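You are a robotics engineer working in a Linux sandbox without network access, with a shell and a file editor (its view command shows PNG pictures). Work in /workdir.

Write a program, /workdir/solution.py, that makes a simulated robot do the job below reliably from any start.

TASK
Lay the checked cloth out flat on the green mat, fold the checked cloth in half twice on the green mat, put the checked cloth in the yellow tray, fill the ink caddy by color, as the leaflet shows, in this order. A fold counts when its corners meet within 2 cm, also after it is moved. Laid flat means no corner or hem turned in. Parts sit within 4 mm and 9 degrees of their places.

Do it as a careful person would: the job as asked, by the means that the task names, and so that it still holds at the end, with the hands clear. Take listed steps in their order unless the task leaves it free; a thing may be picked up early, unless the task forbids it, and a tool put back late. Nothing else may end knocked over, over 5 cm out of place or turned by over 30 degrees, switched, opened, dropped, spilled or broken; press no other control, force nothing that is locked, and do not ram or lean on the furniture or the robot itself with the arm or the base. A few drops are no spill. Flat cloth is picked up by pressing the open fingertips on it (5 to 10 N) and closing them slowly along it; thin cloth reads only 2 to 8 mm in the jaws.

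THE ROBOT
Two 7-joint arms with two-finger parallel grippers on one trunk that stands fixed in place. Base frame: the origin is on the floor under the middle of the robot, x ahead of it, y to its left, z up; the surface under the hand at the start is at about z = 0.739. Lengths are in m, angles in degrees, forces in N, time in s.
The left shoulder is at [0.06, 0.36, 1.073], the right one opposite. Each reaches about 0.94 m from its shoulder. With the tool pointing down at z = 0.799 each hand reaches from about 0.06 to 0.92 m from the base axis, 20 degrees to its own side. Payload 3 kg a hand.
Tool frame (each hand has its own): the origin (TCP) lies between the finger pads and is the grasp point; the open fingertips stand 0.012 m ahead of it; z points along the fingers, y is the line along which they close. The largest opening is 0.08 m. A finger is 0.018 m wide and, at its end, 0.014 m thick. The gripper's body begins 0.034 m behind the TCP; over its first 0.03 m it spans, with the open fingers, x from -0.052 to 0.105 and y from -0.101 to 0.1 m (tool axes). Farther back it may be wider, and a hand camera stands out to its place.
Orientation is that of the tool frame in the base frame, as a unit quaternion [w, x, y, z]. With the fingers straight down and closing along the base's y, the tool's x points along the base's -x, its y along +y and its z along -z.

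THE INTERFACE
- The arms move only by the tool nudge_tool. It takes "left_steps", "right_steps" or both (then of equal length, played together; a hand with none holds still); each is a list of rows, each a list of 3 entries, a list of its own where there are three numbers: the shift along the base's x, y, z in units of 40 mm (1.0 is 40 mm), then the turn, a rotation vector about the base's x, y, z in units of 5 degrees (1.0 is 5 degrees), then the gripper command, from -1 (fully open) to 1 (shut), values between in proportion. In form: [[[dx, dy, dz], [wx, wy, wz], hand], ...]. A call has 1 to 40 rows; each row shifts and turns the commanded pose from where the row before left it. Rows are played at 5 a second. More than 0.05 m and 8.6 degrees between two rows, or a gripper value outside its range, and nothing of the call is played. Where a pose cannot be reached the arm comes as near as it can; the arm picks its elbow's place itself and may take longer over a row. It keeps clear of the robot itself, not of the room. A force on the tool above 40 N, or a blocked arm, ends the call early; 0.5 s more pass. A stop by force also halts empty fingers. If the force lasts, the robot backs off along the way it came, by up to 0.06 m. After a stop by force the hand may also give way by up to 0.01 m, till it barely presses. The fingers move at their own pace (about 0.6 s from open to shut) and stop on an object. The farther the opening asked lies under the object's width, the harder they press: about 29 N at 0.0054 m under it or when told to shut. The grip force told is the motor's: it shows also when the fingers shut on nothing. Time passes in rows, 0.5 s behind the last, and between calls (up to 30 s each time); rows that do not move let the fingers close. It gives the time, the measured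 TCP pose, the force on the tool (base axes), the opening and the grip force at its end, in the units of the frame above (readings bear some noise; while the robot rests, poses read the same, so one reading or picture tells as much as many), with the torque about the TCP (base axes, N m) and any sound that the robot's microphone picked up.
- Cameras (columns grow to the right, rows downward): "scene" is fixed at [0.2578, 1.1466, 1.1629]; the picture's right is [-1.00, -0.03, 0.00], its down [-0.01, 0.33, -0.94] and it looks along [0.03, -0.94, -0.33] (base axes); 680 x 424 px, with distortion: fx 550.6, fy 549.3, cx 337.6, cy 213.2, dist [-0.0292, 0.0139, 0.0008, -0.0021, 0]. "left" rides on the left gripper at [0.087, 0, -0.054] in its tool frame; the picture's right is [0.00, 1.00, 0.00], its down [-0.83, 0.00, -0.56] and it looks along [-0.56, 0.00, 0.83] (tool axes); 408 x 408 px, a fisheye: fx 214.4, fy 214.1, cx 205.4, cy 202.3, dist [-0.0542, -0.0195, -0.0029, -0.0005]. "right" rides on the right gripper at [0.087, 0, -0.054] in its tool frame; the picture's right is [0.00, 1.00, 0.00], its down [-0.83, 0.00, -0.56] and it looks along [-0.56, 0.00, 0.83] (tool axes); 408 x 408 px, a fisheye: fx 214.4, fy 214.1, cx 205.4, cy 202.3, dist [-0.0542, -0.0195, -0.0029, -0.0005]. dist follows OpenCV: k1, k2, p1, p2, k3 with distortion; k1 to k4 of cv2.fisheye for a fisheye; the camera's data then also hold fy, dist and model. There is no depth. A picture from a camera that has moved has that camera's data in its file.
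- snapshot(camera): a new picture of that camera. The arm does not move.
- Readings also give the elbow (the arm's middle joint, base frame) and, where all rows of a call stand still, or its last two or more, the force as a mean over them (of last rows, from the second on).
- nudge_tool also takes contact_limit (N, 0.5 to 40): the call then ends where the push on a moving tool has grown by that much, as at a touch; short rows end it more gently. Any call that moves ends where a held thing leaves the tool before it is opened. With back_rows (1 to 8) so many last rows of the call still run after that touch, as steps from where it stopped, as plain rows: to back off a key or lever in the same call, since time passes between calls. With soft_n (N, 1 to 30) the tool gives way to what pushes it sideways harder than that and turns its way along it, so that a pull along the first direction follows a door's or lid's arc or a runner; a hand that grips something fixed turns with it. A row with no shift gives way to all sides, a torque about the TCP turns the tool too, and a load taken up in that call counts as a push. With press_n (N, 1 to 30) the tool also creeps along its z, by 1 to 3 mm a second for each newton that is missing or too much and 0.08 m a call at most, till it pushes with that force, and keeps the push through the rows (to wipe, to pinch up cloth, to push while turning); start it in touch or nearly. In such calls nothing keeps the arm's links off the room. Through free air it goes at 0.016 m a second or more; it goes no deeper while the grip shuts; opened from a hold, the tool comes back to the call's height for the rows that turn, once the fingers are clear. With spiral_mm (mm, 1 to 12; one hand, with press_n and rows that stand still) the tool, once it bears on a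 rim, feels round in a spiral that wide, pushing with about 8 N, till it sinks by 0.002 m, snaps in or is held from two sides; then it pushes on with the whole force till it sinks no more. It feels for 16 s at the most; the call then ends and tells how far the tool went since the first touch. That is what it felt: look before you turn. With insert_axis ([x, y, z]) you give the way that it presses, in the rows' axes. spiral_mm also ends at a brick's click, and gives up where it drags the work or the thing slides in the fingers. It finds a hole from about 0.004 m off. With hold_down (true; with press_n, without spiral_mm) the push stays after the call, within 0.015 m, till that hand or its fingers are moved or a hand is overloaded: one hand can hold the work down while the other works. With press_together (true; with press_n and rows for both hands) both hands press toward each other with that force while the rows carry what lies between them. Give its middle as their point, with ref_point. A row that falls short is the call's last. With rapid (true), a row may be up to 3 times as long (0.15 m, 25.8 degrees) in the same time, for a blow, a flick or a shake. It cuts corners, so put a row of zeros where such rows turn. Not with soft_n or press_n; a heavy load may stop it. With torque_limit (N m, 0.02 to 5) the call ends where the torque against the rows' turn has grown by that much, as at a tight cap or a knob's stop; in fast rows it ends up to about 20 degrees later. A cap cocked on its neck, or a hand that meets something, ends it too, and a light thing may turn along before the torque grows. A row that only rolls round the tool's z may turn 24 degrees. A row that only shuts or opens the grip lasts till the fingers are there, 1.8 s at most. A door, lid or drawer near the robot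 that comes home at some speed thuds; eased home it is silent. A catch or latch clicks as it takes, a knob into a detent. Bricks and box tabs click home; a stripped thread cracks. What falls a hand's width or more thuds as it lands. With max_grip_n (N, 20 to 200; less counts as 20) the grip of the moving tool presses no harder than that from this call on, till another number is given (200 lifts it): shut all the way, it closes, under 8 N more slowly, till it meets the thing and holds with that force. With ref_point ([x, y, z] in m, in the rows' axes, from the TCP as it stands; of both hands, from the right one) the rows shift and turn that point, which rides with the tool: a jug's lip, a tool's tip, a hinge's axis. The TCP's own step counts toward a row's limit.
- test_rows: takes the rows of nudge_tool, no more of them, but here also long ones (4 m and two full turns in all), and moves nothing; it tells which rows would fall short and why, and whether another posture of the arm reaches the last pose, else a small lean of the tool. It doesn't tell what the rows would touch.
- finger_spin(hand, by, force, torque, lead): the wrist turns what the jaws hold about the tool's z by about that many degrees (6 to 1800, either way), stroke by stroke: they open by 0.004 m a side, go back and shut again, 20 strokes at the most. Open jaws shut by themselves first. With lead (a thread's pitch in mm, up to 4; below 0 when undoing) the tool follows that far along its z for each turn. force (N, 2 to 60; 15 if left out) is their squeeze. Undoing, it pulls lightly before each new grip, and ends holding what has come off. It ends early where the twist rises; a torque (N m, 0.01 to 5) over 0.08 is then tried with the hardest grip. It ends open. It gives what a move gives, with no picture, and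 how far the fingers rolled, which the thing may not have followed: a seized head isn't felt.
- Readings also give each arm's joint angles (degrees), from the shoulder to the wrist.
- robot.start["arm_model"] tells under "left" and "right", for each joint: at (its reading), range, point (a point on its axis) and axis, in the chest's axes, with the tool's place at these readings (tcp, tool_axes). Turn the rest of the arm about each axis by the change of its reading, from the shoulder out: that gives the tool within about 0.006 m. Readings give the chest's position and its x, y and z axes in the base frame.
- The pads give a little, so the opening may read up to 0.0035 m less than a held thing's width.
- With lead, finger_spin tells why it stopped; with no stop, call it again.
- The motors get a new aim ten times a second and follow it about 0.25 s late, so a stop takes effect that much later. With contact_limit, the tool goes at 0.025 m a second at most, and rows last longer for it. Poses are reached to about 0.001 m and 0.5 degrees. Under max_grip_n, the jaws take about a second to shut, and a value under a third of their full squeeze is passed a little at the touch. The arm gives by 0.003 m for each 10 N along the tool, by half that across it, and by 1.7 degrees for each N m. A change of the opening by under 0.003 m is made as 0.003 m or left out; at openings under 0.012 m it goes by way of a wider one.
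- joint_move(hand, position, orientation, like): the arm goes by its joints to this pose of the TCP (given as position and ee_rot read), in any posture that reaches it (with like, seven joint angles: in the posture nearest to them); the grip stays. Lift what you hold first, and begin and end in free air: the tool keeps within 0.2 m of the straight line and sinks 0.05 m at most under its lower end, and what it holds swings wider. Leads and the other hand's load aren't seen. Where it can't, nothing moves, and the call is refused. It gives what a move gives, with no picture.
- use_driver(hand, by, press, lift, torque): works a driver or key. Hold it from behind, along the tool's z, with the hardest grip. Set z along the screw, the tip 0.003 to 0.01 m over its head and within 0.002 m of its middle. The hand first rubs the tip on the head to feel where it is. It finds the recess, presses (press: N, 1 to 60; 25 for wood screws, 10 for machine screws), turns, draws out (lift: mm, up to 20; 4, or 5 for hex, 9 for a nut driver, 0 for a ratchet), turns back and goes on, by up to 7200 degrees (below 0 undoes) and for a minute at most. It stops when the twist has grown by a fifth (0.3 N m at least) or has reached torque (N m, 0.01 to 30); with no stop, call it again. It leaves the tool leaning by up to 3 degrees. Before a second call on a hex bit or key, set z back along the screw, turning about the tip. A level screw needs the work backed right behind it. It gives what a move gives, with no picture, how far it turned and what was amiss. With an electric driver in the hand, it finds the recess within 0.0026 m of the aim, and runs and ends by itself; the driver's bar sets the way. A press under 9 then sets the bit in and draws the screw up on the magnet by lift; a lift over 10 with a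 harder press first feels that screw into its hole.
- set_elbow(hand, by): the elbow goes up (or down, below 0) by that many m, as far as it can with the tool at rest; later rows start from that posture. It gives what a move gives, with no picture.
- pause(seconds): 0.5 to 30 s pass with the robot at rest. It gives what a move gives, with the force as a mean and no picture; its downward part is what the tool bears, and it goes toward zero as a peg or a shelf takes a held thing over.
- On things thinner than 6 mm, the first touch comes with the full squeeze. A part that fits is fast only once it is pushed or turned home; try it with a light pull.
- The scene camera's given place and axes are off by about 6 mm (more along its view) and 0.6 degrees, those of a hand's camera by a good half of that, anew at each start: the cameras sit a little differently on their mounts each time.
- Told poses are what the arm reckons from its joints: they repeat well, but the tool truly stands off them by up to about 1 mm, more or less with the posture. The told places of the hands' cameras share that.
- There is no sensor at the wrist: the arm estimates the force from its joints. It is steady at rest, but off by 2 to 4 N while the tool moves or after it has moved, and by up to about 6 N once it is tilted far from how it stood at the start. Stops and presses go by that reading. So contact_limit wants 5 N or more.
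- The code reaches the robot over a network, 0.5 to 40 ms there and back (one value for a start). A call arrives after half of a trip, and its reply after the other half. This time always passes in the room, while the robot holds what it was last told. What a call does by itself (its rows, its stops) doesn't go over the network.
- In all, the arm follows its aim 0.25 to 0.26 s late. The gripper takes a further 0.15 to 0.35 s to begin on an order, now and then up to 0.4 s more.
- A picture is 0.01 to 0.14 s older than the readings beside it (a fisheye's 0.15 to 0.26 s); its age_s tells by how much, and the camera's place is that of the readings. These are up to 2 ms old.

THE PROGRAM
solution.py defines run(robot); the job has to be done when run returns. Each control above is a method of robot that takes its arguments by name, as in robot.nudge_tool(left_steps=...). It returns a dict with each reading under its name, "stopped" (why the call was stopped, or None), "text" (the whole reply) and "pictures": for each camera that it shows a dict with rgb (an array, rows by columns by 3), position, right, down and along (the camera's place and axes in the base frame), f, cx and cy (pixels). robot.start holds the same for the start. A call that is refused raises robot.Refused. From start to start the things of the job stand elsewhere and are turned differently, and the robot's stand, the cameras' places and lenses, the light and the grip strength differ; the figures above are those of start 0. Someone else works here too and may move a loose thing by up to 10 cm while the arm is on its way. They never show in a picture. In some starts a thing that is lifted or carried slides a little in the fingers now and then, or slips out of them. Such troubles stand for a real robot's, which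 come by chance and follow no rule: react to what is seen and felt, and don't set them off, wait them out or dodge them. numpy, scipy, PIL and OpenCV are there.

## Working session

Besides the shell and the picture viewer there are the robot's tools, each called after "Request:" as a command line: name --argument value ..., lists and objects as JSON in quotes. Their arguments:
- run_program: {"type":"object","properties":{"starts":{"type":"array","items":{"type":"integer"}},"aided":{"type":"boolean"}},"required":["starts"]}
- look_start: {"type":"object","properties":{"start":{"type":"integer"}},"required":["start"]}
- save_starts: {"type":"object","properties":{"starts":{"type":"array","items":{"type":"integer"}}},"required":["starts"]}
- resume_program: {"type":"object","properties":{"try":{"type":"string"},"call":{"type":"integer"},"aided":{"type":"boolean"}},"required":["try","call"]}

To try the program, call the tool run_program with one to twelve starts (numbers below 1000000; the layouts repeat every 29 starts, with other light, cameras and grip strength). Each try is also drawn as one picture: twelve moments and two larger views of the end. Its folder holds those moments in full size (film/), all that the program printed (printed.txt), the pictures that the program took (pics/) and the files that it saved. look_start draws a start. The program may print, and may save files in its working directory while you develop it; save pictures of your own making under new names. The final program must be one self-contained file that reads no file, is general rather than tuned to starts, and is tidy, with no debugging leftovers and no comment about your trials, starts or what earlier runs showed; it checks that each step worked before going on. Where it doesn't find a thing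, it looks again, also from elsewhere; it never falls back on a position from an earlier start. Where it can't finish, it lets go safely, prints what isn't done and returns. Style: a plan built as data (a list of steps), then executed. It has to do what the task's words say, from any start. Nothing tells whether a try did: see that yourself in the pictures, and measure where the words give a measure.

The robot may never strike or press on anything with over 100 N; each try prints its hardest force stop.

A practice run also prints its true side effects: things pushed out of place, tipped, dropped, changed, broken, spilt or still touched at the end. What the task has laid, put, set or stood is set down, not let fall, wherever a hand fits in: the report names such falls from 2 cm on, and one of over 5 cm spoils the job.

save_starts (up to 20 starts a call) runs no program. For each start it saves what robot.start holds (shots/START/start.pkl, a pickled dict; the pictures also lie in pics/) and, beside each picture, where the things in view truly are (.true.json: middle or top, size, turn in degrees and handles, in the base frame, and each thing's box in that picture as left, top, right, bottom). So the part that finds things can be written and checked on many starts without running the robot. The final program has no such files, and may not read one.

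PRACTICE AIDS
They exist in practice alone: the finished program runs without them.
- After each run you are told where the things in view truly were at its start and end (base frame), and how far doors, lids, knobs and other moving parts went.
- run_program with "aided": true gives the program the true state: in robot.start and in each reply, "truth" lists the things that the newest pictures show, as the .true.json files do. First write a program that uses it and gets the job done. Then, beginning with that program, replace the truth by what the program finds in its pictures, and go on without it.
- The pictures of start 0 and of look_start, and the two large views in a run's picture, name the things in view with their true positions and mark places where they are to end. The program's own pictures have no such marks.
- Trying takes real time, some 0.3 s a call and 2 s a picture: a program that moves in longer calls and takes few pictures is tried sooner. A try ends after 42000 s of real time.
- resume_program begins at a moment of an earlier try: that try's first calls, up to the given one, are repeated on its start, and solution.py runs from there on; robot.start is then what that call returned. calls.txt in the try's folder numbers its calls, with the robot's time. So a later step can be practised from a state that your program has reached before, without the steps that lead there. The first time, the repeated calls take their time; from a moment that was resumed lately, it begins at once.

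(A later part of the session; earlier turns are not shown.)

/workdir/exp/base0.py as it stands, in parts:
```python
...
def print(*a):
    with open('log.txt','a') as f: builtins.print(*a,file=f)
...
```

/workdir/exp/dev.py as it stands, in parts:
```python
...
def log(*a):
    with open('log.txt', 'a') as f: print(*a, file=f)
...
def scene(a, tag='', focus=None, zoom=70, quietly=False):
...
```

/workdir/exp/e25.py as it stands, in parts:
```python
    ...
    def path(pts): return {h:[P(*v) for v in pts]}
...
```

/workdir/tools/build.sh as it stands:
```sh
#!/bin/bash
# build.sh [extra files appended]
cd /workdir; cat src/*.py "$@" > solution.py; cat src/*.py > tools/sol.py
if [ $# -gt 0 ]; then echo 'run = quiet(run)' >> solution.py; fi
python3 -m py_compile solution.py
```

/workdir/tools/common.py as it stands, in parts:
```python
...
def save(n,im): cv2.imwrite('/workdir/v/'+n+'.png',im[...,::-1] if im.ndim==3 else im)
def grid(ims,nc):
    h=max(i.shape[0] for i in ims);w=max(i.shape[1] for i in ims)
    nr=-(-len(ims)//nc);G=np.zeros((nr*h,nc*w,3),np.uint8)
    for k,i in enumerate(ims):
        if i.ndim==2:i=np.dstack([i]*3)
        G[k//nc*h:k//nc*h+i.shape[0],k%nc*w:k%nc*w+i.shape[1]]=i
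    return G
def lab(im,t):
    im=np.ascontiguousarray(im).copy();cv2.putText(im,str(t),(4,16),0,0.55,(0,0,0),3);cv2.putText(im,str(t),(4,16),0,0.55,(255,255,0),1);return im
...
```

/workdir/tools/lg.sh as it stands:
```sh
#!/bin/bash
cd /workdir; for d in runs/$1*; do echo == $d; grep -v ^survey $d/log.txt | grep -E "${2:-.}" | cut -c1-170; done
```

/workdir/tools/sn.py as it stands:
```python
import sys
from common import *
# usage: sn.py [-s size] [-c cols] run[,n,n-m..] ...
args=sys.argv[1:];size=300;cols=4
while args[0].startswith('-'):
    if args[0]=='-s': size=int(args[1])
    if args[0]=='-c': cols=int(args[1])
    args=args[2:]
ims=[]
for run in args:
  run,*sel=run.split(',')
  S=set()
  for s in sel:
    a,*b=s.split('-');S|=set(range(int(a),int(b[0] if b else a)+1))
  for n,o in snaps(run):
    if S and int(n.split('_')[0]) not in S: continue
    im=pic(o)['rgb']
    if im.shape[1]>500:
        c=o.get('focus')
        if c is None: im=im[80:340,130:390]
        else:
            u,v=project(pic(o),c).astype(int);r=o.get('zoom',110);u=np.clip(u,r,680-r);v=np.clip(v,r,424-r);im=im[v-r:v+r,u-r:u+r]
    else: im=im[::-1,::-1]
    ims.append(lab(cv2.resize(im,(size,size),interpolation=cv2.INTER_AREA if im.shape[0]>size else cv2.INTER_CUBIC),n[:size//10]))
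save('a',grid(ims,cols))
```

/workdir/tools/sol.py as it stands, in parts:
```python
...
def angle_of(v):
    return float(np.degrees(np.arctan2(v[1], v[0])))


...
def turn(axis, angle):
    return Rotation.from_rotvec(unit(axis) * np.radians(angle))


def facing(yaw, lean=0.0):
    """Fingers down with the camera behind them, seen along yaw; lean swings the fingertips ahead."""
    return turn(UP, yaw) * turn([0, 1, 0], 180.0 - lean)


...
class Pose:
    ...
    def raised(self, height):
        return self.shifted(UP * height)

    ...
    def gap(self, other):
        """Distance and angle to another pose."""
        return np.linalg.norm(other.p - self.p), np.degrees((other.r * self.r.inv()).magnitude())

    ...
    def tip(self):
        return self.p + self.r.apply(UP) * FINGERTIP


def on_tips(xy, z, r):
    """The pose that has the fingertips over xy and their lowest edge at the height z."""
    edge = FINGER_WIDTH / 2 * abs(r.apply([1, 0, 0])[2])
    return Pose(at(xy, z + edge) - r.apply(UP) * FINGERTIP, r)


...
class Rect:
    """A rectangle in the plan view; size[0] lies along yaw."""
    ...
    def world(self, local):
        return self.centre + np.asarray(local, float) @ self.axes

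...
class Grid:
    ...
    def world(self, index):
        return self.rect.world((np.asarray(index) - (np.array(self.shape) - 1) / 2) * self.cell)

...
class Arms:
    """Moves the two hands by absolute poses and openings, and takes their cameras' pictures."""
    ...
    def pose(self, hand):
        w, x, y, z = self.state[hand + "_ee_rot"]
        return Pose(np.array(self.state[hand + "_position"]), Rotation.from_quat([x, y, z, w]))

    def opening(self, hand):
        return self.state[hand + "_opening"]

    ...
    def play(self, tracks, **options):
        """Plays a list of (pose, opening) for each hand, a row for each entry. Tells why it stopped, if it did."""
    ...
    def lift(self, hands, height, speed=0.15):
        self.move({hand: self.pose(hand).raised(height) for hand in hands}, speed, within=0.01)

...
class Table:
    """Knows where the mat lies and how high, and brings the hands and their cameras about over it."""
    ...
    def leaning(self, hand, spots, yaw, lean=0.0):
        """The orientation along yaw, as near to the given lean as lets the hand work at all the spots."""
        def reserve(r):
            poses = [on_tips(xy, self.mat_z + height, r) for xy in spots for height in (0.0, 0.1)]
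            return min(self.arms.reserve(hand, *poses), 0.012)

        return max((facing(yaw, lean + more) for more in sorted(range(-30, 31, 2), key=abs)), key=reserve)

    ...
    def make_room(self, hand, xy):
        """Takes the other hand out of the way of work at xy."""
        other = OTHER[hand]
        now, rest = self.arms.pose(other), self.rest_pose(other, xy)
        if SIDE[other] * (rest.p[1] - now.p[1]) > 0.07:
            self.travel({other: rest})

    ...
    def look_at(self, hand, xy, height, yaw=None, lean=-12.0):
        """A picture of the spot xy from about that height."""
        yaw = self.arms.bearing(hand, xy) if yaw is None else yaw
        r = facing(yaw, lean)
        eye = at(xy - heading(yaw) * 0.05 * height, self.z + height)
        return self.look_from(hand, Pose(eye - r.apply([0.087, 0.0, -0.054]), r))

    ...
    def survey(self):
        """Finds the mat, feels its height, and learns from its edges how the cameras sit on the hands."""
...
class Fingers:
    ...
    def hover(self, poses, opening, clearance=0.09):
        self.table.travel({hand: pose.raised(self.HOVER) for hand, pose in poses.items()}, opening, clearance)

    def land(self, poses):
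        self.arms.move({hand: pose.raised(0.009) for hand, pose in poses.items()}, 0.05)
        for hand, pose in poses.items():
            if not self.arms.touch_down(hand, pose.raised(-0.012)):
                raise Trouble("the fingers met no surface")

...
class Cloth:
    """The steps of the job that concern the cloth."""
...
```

```bash
cd /workdir; for s in 0 5 7; do grep -E "pinch" runs/046_start$s/moves.txt | cut -c1-210; grep survey runs/046_start$s/log.txt | cut -c1-130; done; cd tools; python3 sn.py -s 300 -c 5 046,12
```

```text
47.5 28 pinch.land.move.glide {} ('left', 2, array([0.428 , 0.3454, 0.761 ]), array([0.4274, 0.345 , 0.7617]), '0.3', 0.0441, 0.1, [-0.2, 1.9, -0.5], [-6.4, 18.5, 3.6, 158.2, -21.2, 3.3, 65.8]) []
48.9 30 pinch.land.touch_down.glide {'contact_limit': 5.0} ('left', 8, array([0.428 , 0.3454, 0.74  ]), array([0.4283, 0.3455, 0.7554]), '0.3', 0.0441, 0.1, [0.9, 0.6, 0.7], [-5.3, 20.0, 2.4, 157.6, -21.5, 2.2,
59.4 49 lay_flat.draw_onto_mat._w.pinch {'press_n': 8} ('left', 26, array([0.4283, 0.3455, 0.7554]), array([0.428 , 0.3453, 0.7534]), '0.5', 0.0, 22.9, [0.5, -0.4, 3.8], [-4.6, 20.3, 2.0, 157.4, -21.5, 2.7, 65.
60.3 51 _w.pinch.move.glide {} ('left', 2, array([0.428 , 0.3453, 0.7634]), array([0.4278, 0.3458, 0.7609]), '0.0', 0.0, 22.6, [0.0, 1.6, -0.4], [-6.1, 18.5, 3.5, 157.9, -20.9, 4.0, 65.1]) []
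survey Rect(centre=array([0.4345, 0.1111]), size=array([0.3673, 0.4073]), yaw=np.float64(-0.8521220715285235)) 0.7410 {'left': arr
51.4 31 pinch.land.move.glide {} ('left', 2, array([0.4469, 0.2256, 0.7616]), array([0.4468, 0.2263, 0.7615]), '0.0', 0.0439, 0.1, [0.1, 0.1, 0.7], [6.8, 21.4, 7.8, 151.0, -20.3, 8.3, 73.6]) []
52.8 34 pinch.land.touch_down.glide {'contact_limit': 5.0} ('left', 7, array([0.4469, 0.2256, 0.7406]), array([0.4474, 0.2248, 0.7556]), '0.3', 0.0443, 0.0, [-2.1, 1.1, 1.6], [7.8, 22.7, 6.9, 150.5, -20.7, 7.3,
60.5 49 lay_flat.draw_onto_mat._w.pinch {'press_n': 8} ('left', 26, array([0.4474, 0.2248, 0.7556]), array([0.4475, 0.2255, 0.7537]), '0.2', 0.0, 18.7, [0.7, 0.5, 6.9], [8.5, 23.0, 6.2, 150.3, -20.7, 7.3, 74.3]
61.5 50 _w.pinch.move.glide {} ('left', 2, array([0.4475, 0.2255, 0.7637]), array([0.4467, 0.2257, 0.7614]), '0.1', 0.0, 18.6, [0.2, 0.7, -0.3], [7.6, 21.4, 7.3, 151.0, -20.0, 8.3, 73.6]) []
survey Rect(centre=array([ 0.4487, -0.0114]), size=array([0.3692, 0.4092]), yaw=np.float64(-5.609469476676379)) 0.7416 {'left': ar
52.0 30 pinch.land.move.glide {} ('left', 2, array([0.704 , 0.2105, 0.7655]), array([0.7041, 0.2104, 0.7656]), '0.4', 0.0441, 0.1, [1.1, -2.3, -1.2], [35.9, 46.3, -23.2, 108.3, -36.3, 15.0, 93.3]) []
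53.3 32 pinch.land.touch_down.glide {'contact_limit': 5.0} ('left', 8, array([0.704 , 0.2105, 0.7445]), array([0.7036, 0.2099, 0.7605]), '0.2', 0.0441, 0.1, [-0.1, -0.3, 1.7], [36.7, 47.2, -24.1, 108.1, -36.7, 
60.2 44 lay_flat.draw_onto_mat._w.pinch {'press_n': 8} ('left', 26, array([0.7036, 0.2099, 0.7605]), array([0.7075, 0.2118, 0.7581]), '0.5', 0.0, 26.5, [0.4, -0.2, 9.2], [35.9, 47.8, -23.8, 107.5, -36.3, 13.4, 
61.1 45 _w.pinch.move.glide {} ('left', 2, array([0.7075, 0.2118, 0.7681]), array([0.707, 0.213, 0.762]), '0.2', 0.0, 26.5, [2.4, 0.6, 0.0], [35.9, 47.1, -23.8, 108.0, -36.2, 13.7, 93.5]) []
61.8 46 _w.pinch.move.glide {} ('left', 1, array([0.7075, 0.2118, 0.7681]), array([0.7081, 0.2117, 0.7689]), '0.2', 0.0, 27.0, [1.1, -0.4, 1.1], [35.8, 46.2, -23.6, 108.2, -36.0, 14.3, 93.0]) []
survey Rect(centre=array([ 0.7154, -0.0209]), size=array([0.3664, 0.4064]), yaw=np.float64(-4.2235132899671335)) 0.7427 {'left': a
```

View /workdir/v/a.png

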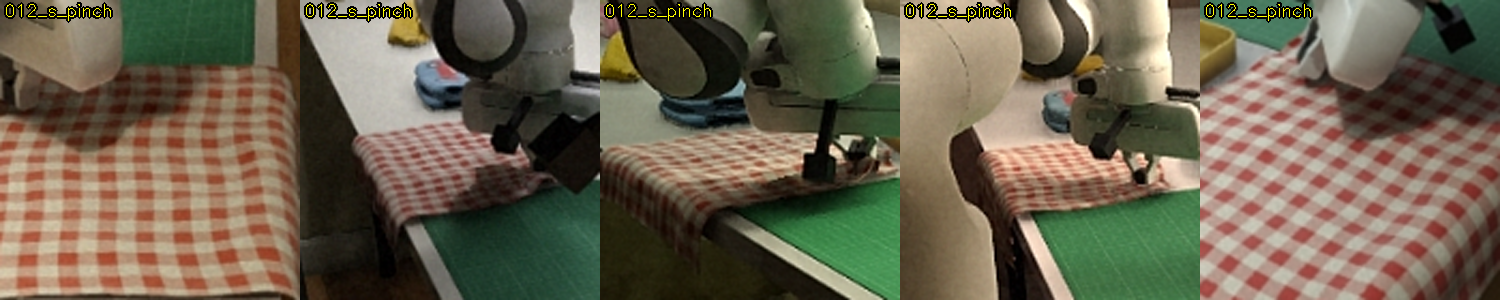

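```bash
cd /workdir && cat > exp/e26.py <<'E'
def run(robot):
    a=Arms(robot);t=Table(a);t.survey();c=Cloth(t);f=c.fingers;h='left'
    t.make_room(h,t.mat.centre-[0,0.1])
    V=[(0.044,45,8,0),(0.044,-45,8,0),(0.044,0,8,1),(0.044,0,8,2),(0.07,45,10,0),(0.07,-45,10,0),(0.07,0,10,1),(0.07,0,10,2),(0.044,0,14,2),(0.044,0,8,0),(0.03,0,10,0),(0.056,45,10,1),(0.056,-45,10,1),(0.056,0,10,3),(0.056,22,10,0),(0.056,0,20,3)]
    G=[(x,y) for x in (-0.1,0.03,-0.035,0.1) for y in (0.1,-0.03,0.035,-0.1)]
    for (w,yaw,F,ro),g in zip(V,G):
        C=scene(a,quietly=True);fr=Rect(C[:,:2].mean(0),np.zeros(2),angle_of(C[3]+C[2]-C[0]-C[1]))
        xy=fr.world(g);r=t.leaning(h,[xy],fr.yaw+yaw)*turn([1,0,0],ro)
        P={h:on_tips(xy,t.mat_z,r)}
        f.hover(P,w,0.04);a.state=a.robot.pause(seconds=0.5);T0=np.array(a.state[h+'_wrist_torque']);f.land(P)
        a.play({h:[(Pose(a.pose(h).p,r),w)]*4},press_n=F);tq=r.inv().apply(np.array(a.state[h+'_wrist_torque'])-T0)[0];er=(r.inv()*a.pose(h).r).as_rotvec(degrees=True)[0];z=a.pose(h).tip[2]-t.mat_z
        ww=w;t0=a.state['clock']
        for _ in range(3):
            if not a.play({h:[(Pose(a.pose(h).p,r),o) for o in np.r_[ww,np.linspace(ww,0,int(ww/0.0039)+2)]]},press_n=F): break
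            ww=a.opening(h)
        a.lift([h],0.01,0.05);log(w,yaw,F,ro,'tq %.2f er %.2f z %.1f t %.1f'%(tq,er,z*1000,a.state['clock']-t0),'->',a.opening(h))
        f.land(P);a.play({h:[(a.pose(h),o) for o in np.arange(0.012,min(w+0.02,0.081),0.005)]},press_n=5);a.lift([h],0.03)
E
tools/build.sh exp/dev.py exp/e26.py
```

```text
(no output)
```

Request:
resume_program --try "039_start5" --call 59 --aided true

```text
start 5: the program ran to its end; ended at 533 s after 199 calls; force stops 12, the hardest at 71 N; side effects: none; picture: runs/047_start5/film.png
truly, at the start (base frame, m): checked cloth middle [0.365, 0.325, 0.732], its own corners [[0.281, 0.491, 0.668], [0.256, 0.192, 0.665], [0.488, 0.16, 0.743], [0.519, 0.461, 0.741]], 83% lying open; green mat top [0.449, -0.013, 0.742], turned -96.0 degrees; yellow tray top [0.659, 0.288, 0.744], turned -105.0 degrees; pink ink cube middle [0.335, -0.282, 0.75], turned 35.0 degrees; pink dauber middle [0.379, -0.371, 0.766], turned 0.0 degrees; pink ink refill middle [0.405, -0.255, 0.77], turned 51.0 degrees; yellow ink cube middle [0.23, -0.397, 0.75], turned 109.0 degrees; yellow dauber middle [0.276, -0.313, 0.766], turned -92.0 degrees; yellow ink refill middle [0.304, -0.402, 0.77], turned 77.0 degrees; blue ink cube middle [0.276, -0.242, 0.75], turned -88.0 degrees; blue dauber middle [0.33, -0.348, 0.766], turned 88.0 degrees; blue ink refill middle [0.223, -0.264, 0.77], turned -114.0 degrees; ink caddy leaflet middle [0.771, -0.235, 0.873], turned -90.0 degrees; oak ink caddy middle [0.512, -0.346, 0.751], turned -96.0 degrees; yellow tray middle [0.659, 0.288, 0.754], turned -105.0 degrees
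truly, at the end (base frame, m): checked cloth middle [0.424, 0.094, 0.744], its own corners [[0.305, 0.276, 0.741], [0.252, -0.018, 0.745], [0.538, -0.079, 0.743], [0.581, 0.2, 0.741]], 97% lying open; green mat top [0.449, -0.013, 0.742], turned -96.0 degrees; yellow tray top [0.659, 0.288, 0.744], turned -105.0 degrees; pink ink cube middle [0.335, -0.282, 0.75], turned 35.0 degrees; pink dauber middle [0.379, -0.371, 0.766], turned 0.0 degrees; pink ink refill middle [0.405, -0.255, 0.77], turned 51.0 degrees; yellow ink cube middle [0.23, -0.397, 0.75], turned 109.0 degrees; yellow dauber middle [0.276, -0.313, 0.766], turned -92.0 degrees; yellow ink refill middle [0.304, -0.402, 0.77], turned 77.0 degrees; blue ink cube middle [0.276, -0.242, 0.75], turned -88.0 degrees; blue dauber middle [0.33, -0.348, 0.766], turned 88.0 degrees; blue ink refill middle [0.223, -0.264, 0.77], turned -114.0 degrees; oak ink caddy middle [0.512, -0.346, 0.751], turned -96.0 degrees; ink caddy leaflet middle [0.771, -0.235, 0.873], turned -90.0 degrees; yellow tray middle [0.659, 0.288, 0.754], turned -105.0 degrees; blue album page middle [0.515, -0.743, 0.745], turned -97.0 degrees
```

```bash
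cd /workdir; tools/lg.sh 047 | grep -v "held thing"; grep -E "fold._w.pinch|pinch.land" runs/039_start5/moves.txt | tail -4 | cut -c1-420
```

```text
== runs/047_start5
   !! 119.5 _run_code.<module>._w.run stopped in row 4 (left hand): the force on the tool passed its limit at 52 N (the readings are from after the stop); the commanded p
   !! 120.8 _run_code.<module>._w.run stopped in row 3 (left hand): the force on the tool passed its limit at 54 N (the readings are from after the stop); the commanded p
   !! 122.3 _run_code.<module>._w.run stopped in row 4 (left hand): the force on the tool passed its limit at 55 N (the readings are from after the stop); the commanded p
   !! 123.7 _run_code.<module>._w.run stopped in row 4 (left hand): the force on the tool passed its limit at 48 N (the readings are from after the stop); the commanded p
0.044 45 8 0 tq -0.16 er -0.04 z 1.1 t 5.1 -> 0.0
0.044 -45 8 0 tq -0.05 er 0.21 z 0.9 t 5.5 -> 0.0022
   !! 163.3 _run_code.<module>._w.run stopped in row 4 (left hand): the force on the tool passed its limit at 62 N (the readings are from after the stop); the commanded p
   !! 164.6 _run_code.<module>._w.run stopped in row 3 (left hand): the force on the tool passed its limit at 52 N (the readings are from after the stop); the commanded p
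   !! 166.0 _run_code.<module>._w.run stopped in row 3 (left hand): the force on the tool passed its limit at 53 N (the readings are from after the stop); the commanded p
   !! 167.3 _run_code.<module>._w.run stopped in row 3 (left hand): the force on the tool passed its limit at 62 N (the readings are from after the stop); the commanded p
0.044 0 8 1 tq 0.10 er -0.42 z 1.6 t 5.5 -> 0.0
0.044 0 8 2 tq -0.58 er -0.27 z 1.9 t 7.4 -> 0.0
0.07 45 10 0 tq -0.02 er -0.22 z 1.3 t 6.6 -> 0.0
0.07 -45 10 0 tq -0.11 er -0.04 z 1.0 t 10.4 -> 0.0025
0.07 0 10 1 tq -0.43 er -0.69 z 1.1 t 13.1 -> 0.0022
0.07 0 10 2 tq -0.48 er -0.25 z 2.3 t 6.7 -> 0.0
   !! 352.1 _run_code.<module>._w.run stopped in row 4 (left hand): the force on the tool passed its limit at 71 N (the readings are from after the stop); the commanded p
   !! 353.5 _run_code.<module>._w.run stopped in row 3 (left hand): the force on the tool passed its limit at 69 N (the readings are from after the stop); the commanded p
   !! 356.9 _run_code.<module>._w.run stopped in row 13 (left hand): the force on the tool passed its limit at 57 N (the readings are from after the stop); the commanded 
   !! 358.4 _run_code.<module>._w.run stopped in row 4 (left hand): the force on the tool passed its limit at 51 N (the readings are from after the stop); the commanded p
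0.044 0 14 2 tq -0.04 er -0.75 z 2.0 t 7.8 -> 0.0
0.044 0 8 0 tq -0.07 er -0.05 z 1.0 t 6.6 -> 0.0022
0.03 0 10 0 tq 0.26 er -0.02 z 0.9 t 3.6 -> 0.0022
0.056 45 10 1 tq -0.43 er -0.17 z 1.5 t 10.1 -> 0.0
0.056 -45 10 1 tq -0.27 er -0.76 z 1.0 t 10.1 -> 0.0025
0.056 0 10 3 tq -0.34 er -0.29 z 2.6 t 6.2 -> 0.0
0.056 22 10 0 tq -0.04 er -0.01 z 0.9 t 10.0 -> 0.0025
0.056 0 20 3 tq -1.08 er -0.95 z 2.2 t 9.0 -> 0.0
122.6 123 pinch.land.move.glide {} ('left', 2, array([0.3295, 0.1218, 0.7635]), array([0.3292, 0.1221, 0.7633]), '0.4', 0.0439, 0.1, [-0.4, 1.8, -0.3], [37.5, 17.2, 1.3, 159.9, -11.6, 3.2, -48.3]) ('right', 2, array([ 0.3051, -0.0507,  0.7649]), array([ 0.3045, -0.0515,  0.7648]), '0.6', 0.0439, 0.1, [0.2, -0.5, -0.5], [34.1, 21.8, 10.4, 158.3, -16.0, -8.3, -22.2]) []
124.0 126 pinch.land.touch_down.glide {'contact_limit': 5.0} ('left', 7, array([0.3295, 0.1218, 0.7425]), array([0.3291, 0.122 , 0.756 ]), '0.4', 0.0439, 0.1, [-0.8, -0.3, 2.2], [39.0, 19.0, -0.3, 159.6, -12.2, 1.4, -47.7]) ["stopped in row 5 (left hand): the force on the tool changed by as much as was asked; the commanded pose now lies on the row's line, as far along as the tool got"]
125.5 128 pinch.land.touch_down.glide {'contact_limit': 5.0} ('right', 8, array([ 0.3051, -0.0507,  0.7439]), array([ 0.3048, -0.0515,  0.7574]), '0.5', 0.0439, 0.0, [-0.3, 1.0, 1.7], [35.6, 23.4, 9.1, 157.7, -15.6, -9.4, -22.4]) ["stopped in row 5 (right hand): the force on the tool changed by as much as was asked; the commanded pose now lies on the row's line, as far along as the tool got"]
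131.8 143 fold_once.fold._w.pinch {'press_n': 8} ('left', 26, array([0.3508, 0.1186, 0.7562]), array([0.3507, 0.1178, 0.7559]), '0.2', 0.0, 19.2, [-1.6, 2.9, 9.7], [34.5, 20.2, 2.4, 156.4, -12.1, 3.5, -49.8]) ('right', 26, array([ 0.3265, -0.0548,  0.7574]), array([ 0.327 , -0.0541,  0.7573]), '0.3', 0.0022, 23.8, [0.9, 1.5, 6.9], [31.2, 23.9, 10.6, 155.3, -17.1, -6.6, -23.7]) []
```

```bash
cd /workdir; grep "press_n" runs/047_start5/moves.txt | python3 -c "
import sys,re
for l in sys.stdin:
    j=re.findall(r'\[([-\d\.]+(?:, [-\d\.]+){6})\]',l)
    p=re.findall(r'array\((\[.*?\])\)',l)
    if 'held' in l or \"'press_n': 5\" in l and 'limit at' not in l: continue
    print(l.split(' ')[0],re.findall(r'press_n.: (\d+)',l),re.findall(r'left., (\d+)',l),p[1].replace(' ',''),[int(float(x)) for x in j[0].split(',')],re.findall(r'limit at \d+',l))
"
```

```text
119.5 ['8'] ['4'] [0.3516,0.1344,0.7557] [41, 19, -1, 158, 11, 2, 65] ['limit at 52']
120.8 ['8'] ['14'] [0.3521,0.1337,0.7564] [41, 19, -1, 157, 11, 2, 65] ['limit at 54']
122.3 ['8'] ['13'] [0.3524,0.1336,0.756] [42, 19, -1, 157, 11, 2, 65] ['limit at 55']
123.7 ['8'] ['11'] [0.3527,0.1333,0.7555] [42, 19, -1, 157, 11, 3, 65] ['limit at 48']
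139.4 ['8'] ['4'] [0.3192,0.0238,0.7555] [40, 23, 7, 148, -18, 9, 11] []
143.9 ['8'] ['14'] [0.3189,0.0243,0.7556] [41, 23, 6, 148, -18, 9, 12] []
163.3 ['8'] ['4'] [0.3178,0.0855,0.7562] [43, 20, 2, 157, -3, 2, 40] ['limit at 62']
164.6 ['8'] ['14'] [0.319,0.0857,0.7561] [42, 20, 2, 157, -3, 2, 40] ['limit at 52']
166.0 ['8'] ['13'] [0.3192,0.0855,0.7559] [43, 20, 1, 156, -3, 2, 40] ['limit at 53']
167.3 ['8'] ['12'] [0.3208,0.0856,0.7559] [43, 20, 2, 156, -3, 3, 40] ['limit at 62']
181.7 ['8'] ['4'] [0.2899,-0.018,0.7565] [52, 24, 4, 146, -4, 8, 47] []
188.2 ['8'] ['14'] [0.2901,-0.0177,0.756] [51, 24, 5, 146, -4, 7, 47] []
202.8 ['10'] ['4'] [0.4589,0.1431,0.7559] [34, 25, -4, 143, 8, 11, 53] []
208.5 ['10'] ['20'] [0.46,0.143,0.7557] [33, 25, -3, 143, 8, 11, 53] []
224.9 ['10'] ['4'] [0.4278,0.0261,0.7556] [29, 29, 10, 134, -17, 17, -4] []
234.4 ['10'] ['20'] [0.4282,0.0256,0.7555] [29, 29, 10, 134, -17, 16, -4] []
282.9 ['10'] ['4'] [0.442,0.0814,0.7557] [32, 27, 3, 140, -5, 12, 24] []
295.0 ['10'] ['20'] [0.4429,0.0817,0.7557] [29, 27, 4, 140, -4, 12, 22] []
331.1 ['10'] ['4'] [0.4085,-0.0459,0.7569] [42, 32, 5, 128, -4, 18, 36] []
336.9 ['10'] ['20'] [0.4084,-0.0463,0.7557] [42, 32, 6, 128, -4, 17, 36] []
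352.1 ['14'] ['4'] [0.3947,0.1607,0.7566] [25, 20, 4, 155, -3, 3, 17] ['limit at 71']
353.5 ['14'] ['14'] [0.395,0.1603,0.7571] [26, 20, 3, 154, -3, 4, 17] ['limit at 69']
356.9 ['14'] ['13'] [0.3956,0.16,0.7565] [23, 20, 5, 154, -2, 3, 16] ['limit at 57']
358.4 ['14'] ['4'] [0.397,0.1595,0.756] [24, 21, 5, 154, -2, 3, 16] ['limit at 51']
376.8 ['8'] ['4'] [0.3643,0.0584,0.7556] [41, 23, 1, 148, -6, 8, 34] []
382.5 ['8'] ['14'] [0.3643,0.0582,0.7556] [40, 23, 2, 148, -6, 8, 33] []
396.2 ['10'] ['4'] [0.3804,0.1232,0.7555] [33, 21, 1, 153, -7, 5, 25] []
398.9 ['10'] ['10'] [0.3808,0.123,0.7556] [32, 21, 2, 152, -6, 5, 25] []
413.0 ['10'] ['4'] [0.3496,-0.0032,0.7561] [56, 26, -3, 141, 8, 11, 80] []
422.1 ['10'] ['17'] [0.3495,-0.0036,0.7556] [55, 26, -3, 141, 8, 10, 79] []
438.4 ['10'] ['4'] [0.5189,0.1693,0.7556] [10, 29, 9, 135, -14, 15, -22] []
447.6 ['10'] ['17'] [0.5189,0.1696,0.7559] [9, 29, 10, 134, -14, 17, -24] []
473.5 ['10'] ['4'] [0.4967,0.0442,0.7572] [29, 32, 5, 128, -1, 18, 23] []
478.8 ['10'] ['17'] [0.4977,0.0444,0.7561] [28, 32, 6, 127, -1, 18, 22] []
493.3 ['10'] ['4'] [0.5144,0.111,0.7555] [29, 30, -1, 131, 1, 18, 37] []
502.4 ['10'] ['17'] [0.5148,0.111,0.7555] [30, 30, -1, 131, 1, 18, 37] []
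516.5 ['20'] ['4'] [0.4924,-0.0231,0.7568] [35, 36, 5, 119, -3, 22, 29] []
523.6 ['20'] ['17'] [0.4938,-0.0241,0.756] [33, 36, 7, 119, -1, 21, 27] []
```

```bash
cd /workdir && cat > exp/e27.py <<'E'
def run(robot):
    a=Arms(robot);t=Table(a);t.survey();c=Cloth(t);f=c.fingers;h='left'
    t.make_room(h,t.mat.centre-[0,0.1])
    J=lambda:[int(x) for x in a.state[h+'_joint angles']]
    for xy,yaw,by in (([0.3178,0.0855],-9,-0.03),([0.3947,0.1607],-99,-0.02),([0.3516,0.1344],-54,-0.05),([0.33,0.15],-9,-0.03)):
        r=t.leaning(h,[np.array(xy)],yaw);w=0.056
        P={h:on_tips(xy,t.mat_z,r)}
        t.look_at(h,t.mat.centre,0.27,0)
        f.hover(P,w,0.04);log('hover',J(),a.state[h+'_elbow'])
        a.state=a.robot.set_elbow(hand=h,by=by);log('elbow',J(),a.state[h+'_elbow'],a.pose(h).gap(P[h].raised(f.HOVER)))
        f.land(P);log('land',J())
        s=a.play({h:[(Pose(a.pose(h).p,r),o) for o in np.r_[[w]*3,np.linspace(w,0,int(w/0.0039)+2)]]},press_n=10)
        log('shut',J(),a.opening(h))
        a.play({h:[(a.pose(h),o) for o in np.arange(0.012,min(w+0.02,0.081),0.005)]},press_n=5);a.lift([h],0.03)
E
tools/build.sh exp/dev.py exp/e27.py
```

```text
(no output)
```

Request:
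resume_program --try "039_start5" --call 59 --aided true

```text
start 5: the program ran to its end; ended at 215 s after 40 calls; force stops 1, the hardest at 51 N; side effects: none; picture: runs/048_start5/film.png
truly, at the start (base frame, m): checked cloth middle [0.365, 0.325, 0.732], its own corners [[0.281, 0.491, 0.668], [0.256, 0.192, 0.665], [0.488, 0.16, 0.743], [0.519, 0.461, 0.741]], 83% lying open; green mat top [0.449, -0.013, 0.742], turned -96.0 degrees; yellow tray top [0.659, 0.288, 0.744], turned -105.0 degrees; pink ink cube middle [0.335, -0.282, 0.75], turned 35.0 degrees; pink dauber middle [0.379, -0.371, 0.766], turned 0.0 degrees; pink ink refill middle [0.405, -0.255, 0.77], turned 51.0 degrees; yellow ink cube middle [0.23, -0.397, 0.75], turned 109.0 degrees; yellow dauber middle [0.276, -0.313, 0.766], turned -92.0 degrees; yellow ink refill middle [0.304, -0.402, 0.77], turned 77.0 degrees; blue ink cube middle [0.276, -0.242, 0.75], turned -88.0 degrees; blue dauber middle [0.33, -0.348, 0.766], turned 88.0 degrees; blue ink refill middle [0.223, -0.264, 0.77], turned -114.0 degrees; ink caddy leaflet middle [0.771, -0.235, 0.873], turned -90.0 degrees; oak ink caddy middle [0.512, -0.346, 0.751], turned -96.0 degrees; yellow tray middle [0.659, 0.288, 0.754], turned -105.0 degrees
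truly, at the end (base frame, m): checked cloth middle [0.428, 0.032, 0.744], its own corners [[0.304, 0.195, 0.743], [0.253, -0.082, 0.745], [0.545, -0.139, 0.743], [0.593, 0.159, 0.743]], 99% lying open; green mat top [0.449, -0.013, 0.742], turned -96.0 degrees; yellow tray top [0.659, 0.288, 0.744], turned -105.0 degrees; pink ink cube middle [0.335, -0.282, 0.75], turned 35.0 degrees; pink dauber middle [0.379, -0.371, 0.766], turned 0.0 degrees; pink ink refill middle [0.405, -0.255, 0.77], turned 51.0 degrees; yellow ink cube middle [0.23, -0.397, 0.75], turned 109.0 degrees; yellow dauber middle [0.276, -0.313, 0.766], turned -92.0 degrees; yellow ink refill middle [0.304, -0.402, 0.77], turned 77.0 degrees; blue ink cube middle [0.276, -0.242, 0.75], turned -88.0 degrees; blue dauber middle [0.33, -0.348, 0.766], turned 88.0 degrees; blue ink refill middle [0.223, -0.264, 0.77], turned -114.0 degrees; oak ink caddy middle [0.512, -0.346, 0.751], turned -96.0 degrees; yellow tray middle [0.659, 0.288, 0.754], turned -105.0 degrees; blue album page middle [0.515, -0.743, 0.745], turned -97.0 degrees
```

```bash
cd /workdir; tools/lg.sh 048
```

```text
== runs/048_start5
hover [40, 14, 4, 158, -8, 7, 43] [0.175, 0.254, 1.3602]
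elbow [-15, 25, 48, 152, -63, 21, 83] [0.2551, 0.349, 1.3349] (np.float64(0.000489897948556627), np.float64(0.1298227762900676))
land [-9, 30, 41, 149, -72, 20, 90]
   !! 122.9 _run_code.<module>._w.run stopped in row 5 (left hand): the force on the tool passed its limit at 51 N (the readings are from after the stop); the commanded p
shut [-8, 30, 40, 149, -72, 20, 90] 0.0515
hover [-45, 39, 61, 149, -76, 35, -16] [0.274, 0.4739, 1.2911]
elbow [-49, 45, 65, 148, -80, 40, -14] [0.2789, 0.501, 1.27] (np.float64(0.0003162277660168558), np.float64(0.24217955501567554))
land [-44, 47, 59, 146, -85, 40, -11]
shut [-44, 48, 59, 146, -85, 39, -11] 0.004
hover [-33, 30, 56, 153, -71, 26, 34] [0.2639, 0.4129, 1.3219]
elbow [-46, 46, 67, 151, -83, 42, 38] [0.2872, 0.4909, 1.2682] (np.float64(0.0006164414002968928), np.float64(0.15428393571577798))
land [-42, 48, 60, 149, -88, 41, 42]
shut [-41, 48, 60, 149, -88, 41, 42] 0.0025
hover [-39, 30, 59, 156, -77, 26, 83] [0.256, 0.4289, 1.3249]
elbow [-43, 34, 63, 156, -80, 31, 84] [0.2641, 0.4531, 1.311] (np.float64(0.0009486832980505321), np.float64(0.4165542344299575))
land [-37, 39, 55, 153, -87, 31, 89]
shut [-37, 39, 55, 153, -86, 31, 88] 0.0094
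```

```bash
cd /workdir && cat > exp/e27.py <<'E'
def run(robot):
    a=Arms(robot);t=Table(a);t.survey();c=Cloth(t);f=c.fingers;h='left'
    t.make_room(h,t.mat.centre-[0,0.1])
    S=lambda:'z%.1f F%.1f t%.1f'%((a.pose(h).tip[2]-t.mat_z)*1000,a.state[h+'_contact_force'][2],a.state['clock'])
    for xy,yaw in (([0.3178,0.0855],-9),([0.36,0.15],-9),([0.55,-0.05],-9)):
      for mode in ('steps','pre','ramp','plain'):
        r=t.leaning(h,[np.array(xy)],yaw);w=0.056
        P={h:on_tips(xy,t.mat_z,r)}
        f.hover(P,w,0.04);f.land(P);o=[mode,S()]
        if mode=='steps':
            for i in range(4): a.play({h:[(a.pose(h).raised(-0.001),w)]});o+=['|',S()]
        if mode=='pre':
            a.play({h:[(a.pose(h).raised(-0.002),w)]});o+=['|',S()]
            a.play({h:[(a.pose(h),w)]*6},press_n=9);o+=['|',S()]
        if mode=='ramp':
            for F in (3,9): a.play({h:[(a.pose(h),w)]*6},press_n=F);o+=['|',S()]
        if mode=='plain':
            for n in (1,6): a.play({h:[(a.pose(h),w)]*n},press_n=9);o+=['|',S()]
        log(*o);a.lift([h],0.03)
E
tools/build.sh exp/dev.py exp/e27.py
```

```text
(no output)
```

Request:
resume_program --try "039_start5" --call 59 --aided true

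```text
start 5: the program ran to its end; ended at 201 s after 78 calls; force stops 8, the hardest at 60 N; side effects: none; picture: runs/049_start5/film.png
truly, at the start (base frame, m): checked cloth middle [0.365, 0.325, 0.732], its own corners [[0.281, 0.491, 0.668], [0.256, 0.192, 0.665], [0.488, 0.16, 0.743], [0.519, 0.461, 0.741]], 83% lying open; green mat top [0.449, -0.013, 0.742], turned -96.0 degrees; yellow tray top [0.659, 0.288, 0.744], turned -105.0 degrees; pink ink cube middle [0.335, -0.282, 0.75], turned 35.0 degrees; pink dauber middle [0.379, -0.371, 0.766], turned 0.0 degrees; pink ink refill middle [0.405, -0.255, 0.77], turned 51.0 degrees; yellow ink cube middle [0.23, -0.397, 0.75], turned 109.0 degrees; yellow dauber middle [0.276, -0.313, 0.766], turned -92.0 degrees; yellow ink refill middle [0.304, -0.402, 0.77], turned 77.0 degrees; blue ink cube middle [0.276, -0.242, 0.75], turned -88.0 degrees; blue dauber middle [0.33, -0.348, 0.766], turned 88.0 degrees; blue ink refill middle [0.223, -0.264, 0.77], turned -114.0 degrees; ink caddy leaflet middle [0.771, -0.235, 0.873], turned -90.0 degrees; oak ink caddy middle [0.512, -0.346, 0.751], turned -96.0 degrees; yellow tray middle [0.659, 0.288, 0.754], turned -105.0 degrees
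truly, at the end (base frame, m): checked cloth middle [0.44, 0.017, 0.743], its own corners [[0.306, 0.194, 0.743], [0.268, -0.106, 0.745], [0.558, -0.151, 0.743], [0.606, 0.146, 0.743]], 100% lying open; green mat top [0.449, -0.013, 0.742], turned -96.0 degrees; pink ink cube middle [0.335, -0.282, 0.75], turned 35.0 degrees; pink dauber middle [0.379, -0.371, 0.766], turned 0.0 degrees; pink ink refill middle [0.405, -0.255, 0.77], turned 51.0 degrees; yellow ink cube middle [0.23, -0.397, 0.75], turned 109.0 degrees; yellow dauber middle [0.276, -0.313, 0.766], turned -92.0 degrees; yellow ink refill middle [0.304, -0.402, 0.77], turned 77.0 degrees; blue ink cube middle [0.276, -0.242, 0.75], turned -88.0 degrees; blue dauber middle [0.33, -0.348, 0.766], turned 88.0 degrees; blue ink refill middle [0.223, -0.264, 0.77], turned -114.0 degrees; ink caddy leaflet middle [0.771, -0.235, 0.873], turned -90.0 degrees; oak ink caddy middle [0.512, -0.346, 0.751], turned -96.0 degrees; yellow tray middle [0.659, 0.288, 0.754], turned -105.0 degrees; blue album page middle [0.515, -0.743, 0.745], turned -97.0 degrees
```

```bash
cd /workdir; tools/lg.sh 049 | cut -c1-130
```

```text
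== runs/049_start5
   !! 117.9 _run_code.<module>._w.run stopped in row 1 (left hand): the force on the tool passed its limit at 52 N (the readings a
steps z1.5 F3.0 t115.5 | z1.5 F3.5 t116.3 | z1.2 F29.5 t117.0 | z1.4 F3.6 t117.9 | z1.3 F5.7 t118.6
   !! 125.3 _run_code.<module>._w.run stopped in row 5 (left hand): the force on the tool passed its limit at 56 N (the readings a
pre z1.6 F1.2 t123.1 | z1.3 F8.8 t123.8 | z1.4 F6.5 t125.3
   !! 132.8 _run_code.<module>._w.run stopped in row 5 (left hand): the force on the tool passed its limit at 55 N (the readings a
ramp z1.8 F0.8 t129.7 | z1.5 F2.8 t131.4 | z1.3 F6.9 t132.8
   !! 139.4 _run_code.<module>._w.run stopped in row 6 (left hand): the force on the tool passed its limit at 58 N (the readings a
plain z1.5 F2.6 t137.2 | z1.4 F5.3 t137.9 | z1.2 F1.0 t139.4
steps z1.4 F0.7 t144.5 | z1.2 F2.2 t145.2 | z0.8 F18.2 t145.9 | z0.9 F11.6 t146.7 | z0.8 F27.3 t147.4
   !! 154.2 _run_code.<module>._w.run stopped in row 6 (left hand): the force on the tool passed its limit at 57 N (the readings a
pre z1.6 F0.8 t151.7 | z1.2 F3.5 t152.5 | z0.9 F21.5 t154.2
   !! 161.5 _run_code.<module>._w.run stopped in row 4 (left hand): the force on the tool passed its limit at 54 N (the readings a
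ramp z1.3 F0.6 t158.7 | z1.3 F1.2 t160.4 | z2.3 F1.8 t161.5
   !! 167.4 _run_code.<module>._w.run stopped in row 1 (left hand): the force on the tool passed its limit at 52 N (the readings a
   !! 169.1 _run_code.<module>._w.run stopped in row 5 (left hand): the force on the tool passed its limit at 60 N (the readings a
plain z1.3 F0.2 t166.0 | z1.1 F3.1 t167.4 | z1.2 F2.4 t169.1
steps z1.3 F0.5 t175.1 | z1.1 F1.7 t175.8 | z1.1 F4.5 t176.5 | z1.0 F6.7 t177.3 | z1.0 F9.0 t178.1
pre z1.5 F1.3 t182.5 | z1.2 F5.2 t183.3 | z1.1 F9.1 t185.1
ramp z1.3 F1.2 t189.6 | z1.3 F3.4 t191.3 | z1.0 F9.4 t193.1
plain z1.4 F0.8 t197.5 | z1.1 F6.2 t198.2 | z1.0 F8.2 t199.9
```

```bash
cd /workdir && cat > exp/e27.py <<'E'
def run(robot):
    a=Arms(robot);t=Table(a);t.survey();c=Cloth(t);f=c.fingers;h='left'
    t.make_room(h,t.mat.centre-[0,0.1])
    J=lambda:[int(x) for x in a.state[h+'_joint angles']]
    A,B,C=[0.3178,0.0855],[0.36,0.15],[0.40,0.25]
    for xy,lean,el in ((C,0,0),(A,-15,0),(B,-15,0),(B,-28,0),(A,15,0),(B,15,0),(B,0,0),(B,0,1.30),(A,0,1.30),(B,0,1.26),(A,0,1.26),(B,0,1.22),(A,0,1.22)):
        r=facing(-30,lean);w=0.056
        P={h:on_tips(xy,t.mat_z,r)}
        f.hover(P,w,0.04)
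        if el: a.state=a.robot.set_elbow(hand=h,by=min(-0.01,el-a.state[h+'_elbow'][2]))
        f.land(P);o=[xy,lean,el,J(),round(a.state[h+'_elbow'][2],2)]
        for i in range(7):
            if a.play({h:[(a.pose(h).raised(-0.001*(i<5)),w)]}): o+=['STOP'];break
            o+=[round(a.state[h+'_contact_force'][2])]
        log(*o);a.lift([h],0.03)
E
tools/build.sh exp/dev.py exp/e27.py
```

```text
(no output)
```

Request:
resume_program --try "039_start5" --call 59 --aided true

```text
start 5: the program ran to its end; ended at 247 s after 143 calls; force stops 3, the hardest at 51 N; side effects: none; picture: runs/050_start5/film.png
truly, at the start (base frame, m): checked cloth middle [0.365, 0.325, 0.732], its own corners [[0.281, 0.491, 0.668], [0.256, 0.192, 0.665], [0.488, 0.16, 0.743], [0.519, 0.461, 0.741]], 83% lying open; green mat top [0.449, -0.013, 0.742], turned -96.0 degrees; yellow tray top [0.659, 0.288, 0.744], turned -105.0 degrees; pink ink cube middle [0.335, -0.282, 0.75], turned 35.0 degrees; pink dauber middle [0.379, -0.371, 0.766], turned 0.0 degrees; pink ink refill middle [0.405, -0.255, 0.77], turned 51.0 degrees; yellow ink cube middle [0.23, -0.397, 0.75], turned 109.0 degrees; yellow dauber middle [0.276, -0.313, 0.766], turned -92.0 degrees; yellow ink refill middle [0.304, -0.402, 0.77], turned 77.0 degrees; blue ink cube middle [0.276, -0.242, 0.75], turned -88.0 degrees; blue dauber middle [0.33, -0.348, 0.766], turned 88.0 degrees; blue ink refill middle [0.223, -0.264, 0.77], turned -114.0 degrees; ink caddy leaflet middle [0.771, -0.235, 0.873], turned -90.0 degrees; oak ink caddy middle [0.512, -0.346, 0.751], turned -96.0 degrees; yellow tray middle [0.659, 0.288, 0.754], turned -105.0 degrees
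truly, at the end (base frame, m): checked cloth middle [0.439, 0.018, 0.743], its own corners [[0.306, 0.195, 0.743], [0.267, -0.105, 0.745], [0.558, -0.15, 0.743], [0.605, 0.146, 0.743]], 100% lying open; green mat top [0.449, -0.013, 0.742], turned -96.0 degrees; yellow tray top [0.659, 0.288, 0.744], turned -105.0 degrees; pink ink cube middle [0.335, -0.282, 0.75], turned 35.0 degrees; pink dauber middle [0.379, -0.371, 0.766], turned 0.0 degrees; pink ink refill middle [0.405, -0.255, 0.77], turned 51.0 degrees; yellow ink cube middle [0.23, -0.397, 0.75], turned 109.0 degrees; yellow dauber middle [0.276, -0.313, 0.766], turned -92.0 degrees; yellow ink refill middle [0.304, -0.402, 0.77], turned 77.0 degrees; blue ink cube middle [0.276, -0.242, 0.75], turned -88.0 degrees; blue dauber middle [0.33, -0.348, 0.766], turned 88.0 degrees; blue ink refill middle [0.223, -0.264, 0.77], turned -114.0 degrees; oak ink caddy middle [0.512, -0.346, 0.751], turned -96.0 degrees; yellow tray middle [0.659, 0.288, 0.754], turned -105.0 degrees; blue album page middle [0.515, -0.743, 0.745], turned -97.0 degrees
```

```bash
cd /workdir; tools/lg.sh 050 | grep -v '!!'
```

```text
== runs/050_start5
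[0.4, 0.25] 0 0 [15, 19, 0, 159, -11, 0, -3] 1.34 4 6 10 13 16 15 15
[0.3178, 0.0855] -15 0 [29, 21, 13, 147, -3, 26, 16] 1.34 4 24 1 28 12 8 6
[0.36, 0.15] -15 0 [23, 20, 9, 149, -6, 26, 8] 1.34 3 2 6 5 11 14 16
[0.36, 0.15] -28 0 [22, 24, 10, 139, -4, 44, 7] 1.33 3 7 11 13 16 16 16
[0.3178, 0.0855] 15 0 [73, 26, -26, 162, -15, -21, 36] 1.32 4 2 3 STOP
[0.36, 0.15] 15 0 [58, 27, -27, 163, -24, -25, 29] 1.32 4 4 2 STOP
[0.36, 0.15] 0 0 [21, 20, 5, 156, -33, 3, 30] 1.34 2 5 5 16 18 5 17
[0.36, 0.15] 0 1.3 [-37, 40, 55, 150, -84, 32, 62] 1.28 2 6 11 18 6 21 39
[0.3178, 0.0855] 0 1.3 [-28, 44, 57, 148, -85, 36, 74] 1.27 2 5 4 6 8 6 30
[0.36, 0.15] 0 1.26 [-45, 49, 61, 150, -89, 41, 63] 1.25 3 5 9 13 19 19 16
[0.3178, 0.0855] 0 1.26 [-35, 54, 63, 148, -90, 46, 74] 1.23 4 7 9 15 16 17 16
[0.36, 0.15] 0 1.22 [-52, 60, 66, 150, -94, 52, 63] 1.2 4 8 9 12 17 16 16
[0.3178, 0.0855] 0 1.22 [-39, 61, 66, 148, -94, 54, 74] 1.19 4 7 11 11 17 16 16
```

```bash
cd /workdir && python3 - <<'E'
import cv2,glob,sys
sys.path.insert(0,'tools')
from common import *
ims=[]
for r in ('039_start3','046_start3'):
    fs=sorted(glob.glob(f'runs/{r}/film/*'));print([f.split('/')[-1] for f in fs],cv2.imread(fs[0]).shape)
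E
grep draw runs/039_start3/moves.txt | cut -c1-130
```

```text
['00_0s.png', '01_13s.png', '02_26s.png', '03_41s.png', '04_52s.png', '05_62s.png', '06_67s.png', '07_85s.png', '08_93s.png', '09_98s.png', '10_109s.png', '11_114s.png'] (400, 640, 3)
['00_0s.png', '01_7s.png', '02_13s.png', '03_21s.png', '04_27s.png', '05_33s.png', '06_47s.png', '07_53s.png', '08_63s.png', '09_65s.png', '10_70s.png', '11_73s.png'] (400, 640, 3)
60.3 44 lay_flat.draw_onto_mat._w.pinch {'press_n': 8} ('left', 26, array([0.6646, 0.1988, 0.7533]), array([0.6656, 0.1977, 0.7529
63.3 51 draw_onto_mat.draw.move.glide {} ('left', 4, array([0.6621, 0.2012, 0.789 ]), array([0.6622, 0.2007, 0.7891]), '0.2', 0.00
65.2 56 draw_onto_mat.draw.move.glide {} ('left', 7, array([0.7071, 0.1157, 0.789 ]), array([0.7065, 0.115 , 0.7886]), '0.3', 0.00
67.1 60 draw_onto_mat.draw.move.glide {} ('left', 7, array([0.7533, 0.0285, 0.7737]), array([0.7536, 0.0291, 0.7741]), '0.3', 0.00
69.8 66 draw_onto_mat.draw.move.glide {} ('left', 11, array([ 0.7144, -0.1447,  0.7633]), array([ 0.7138, -0.1448,  0.7628]), '0.1
85.4 93 lay_flat.draw_onto_mat._w.unpleat {'press_n': 3} ('left', 10, array([ 0.7144, -0.1449,  0.7564]), array([ 0.7147, -0.145 ,
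93.2 103 lay_flat.draw_onto_mat._w.pat {} ('left', 26, array([ 0.7457, -0.1889,  0.7821]), array([ 0.7447, -0.1882,  0.7683]), '0.
```

```bash
cd /workdir && cat > tools/fm.py <<'E'
import sys,glob
from common import *
# usage: fm.py cols scale run,n,n...
ims=[]
for a in sys.argv[3:]:
    r,*n=a.split(',');fs=sorted(glob.glob(f'/workdir/runs/{r}*/film/*'))
    for k in (map(int,n) if n else range(len(fs))): ims.append(lab(cv2.resize(cv2.imread(fs[k])[...,::-1],None,fx=float(sys.argv[2]),fy=float(sys.argv[2]),interpolation=cv2.INTER_AREA),fs[k].split('/')[-1]))
save('a',grid(ims,int(sys.argv[1])))
E
cd tools; python3 fm.py 2 0.9 039_start3,5,6 046_start3,10,11
```

```text
(no output)
```

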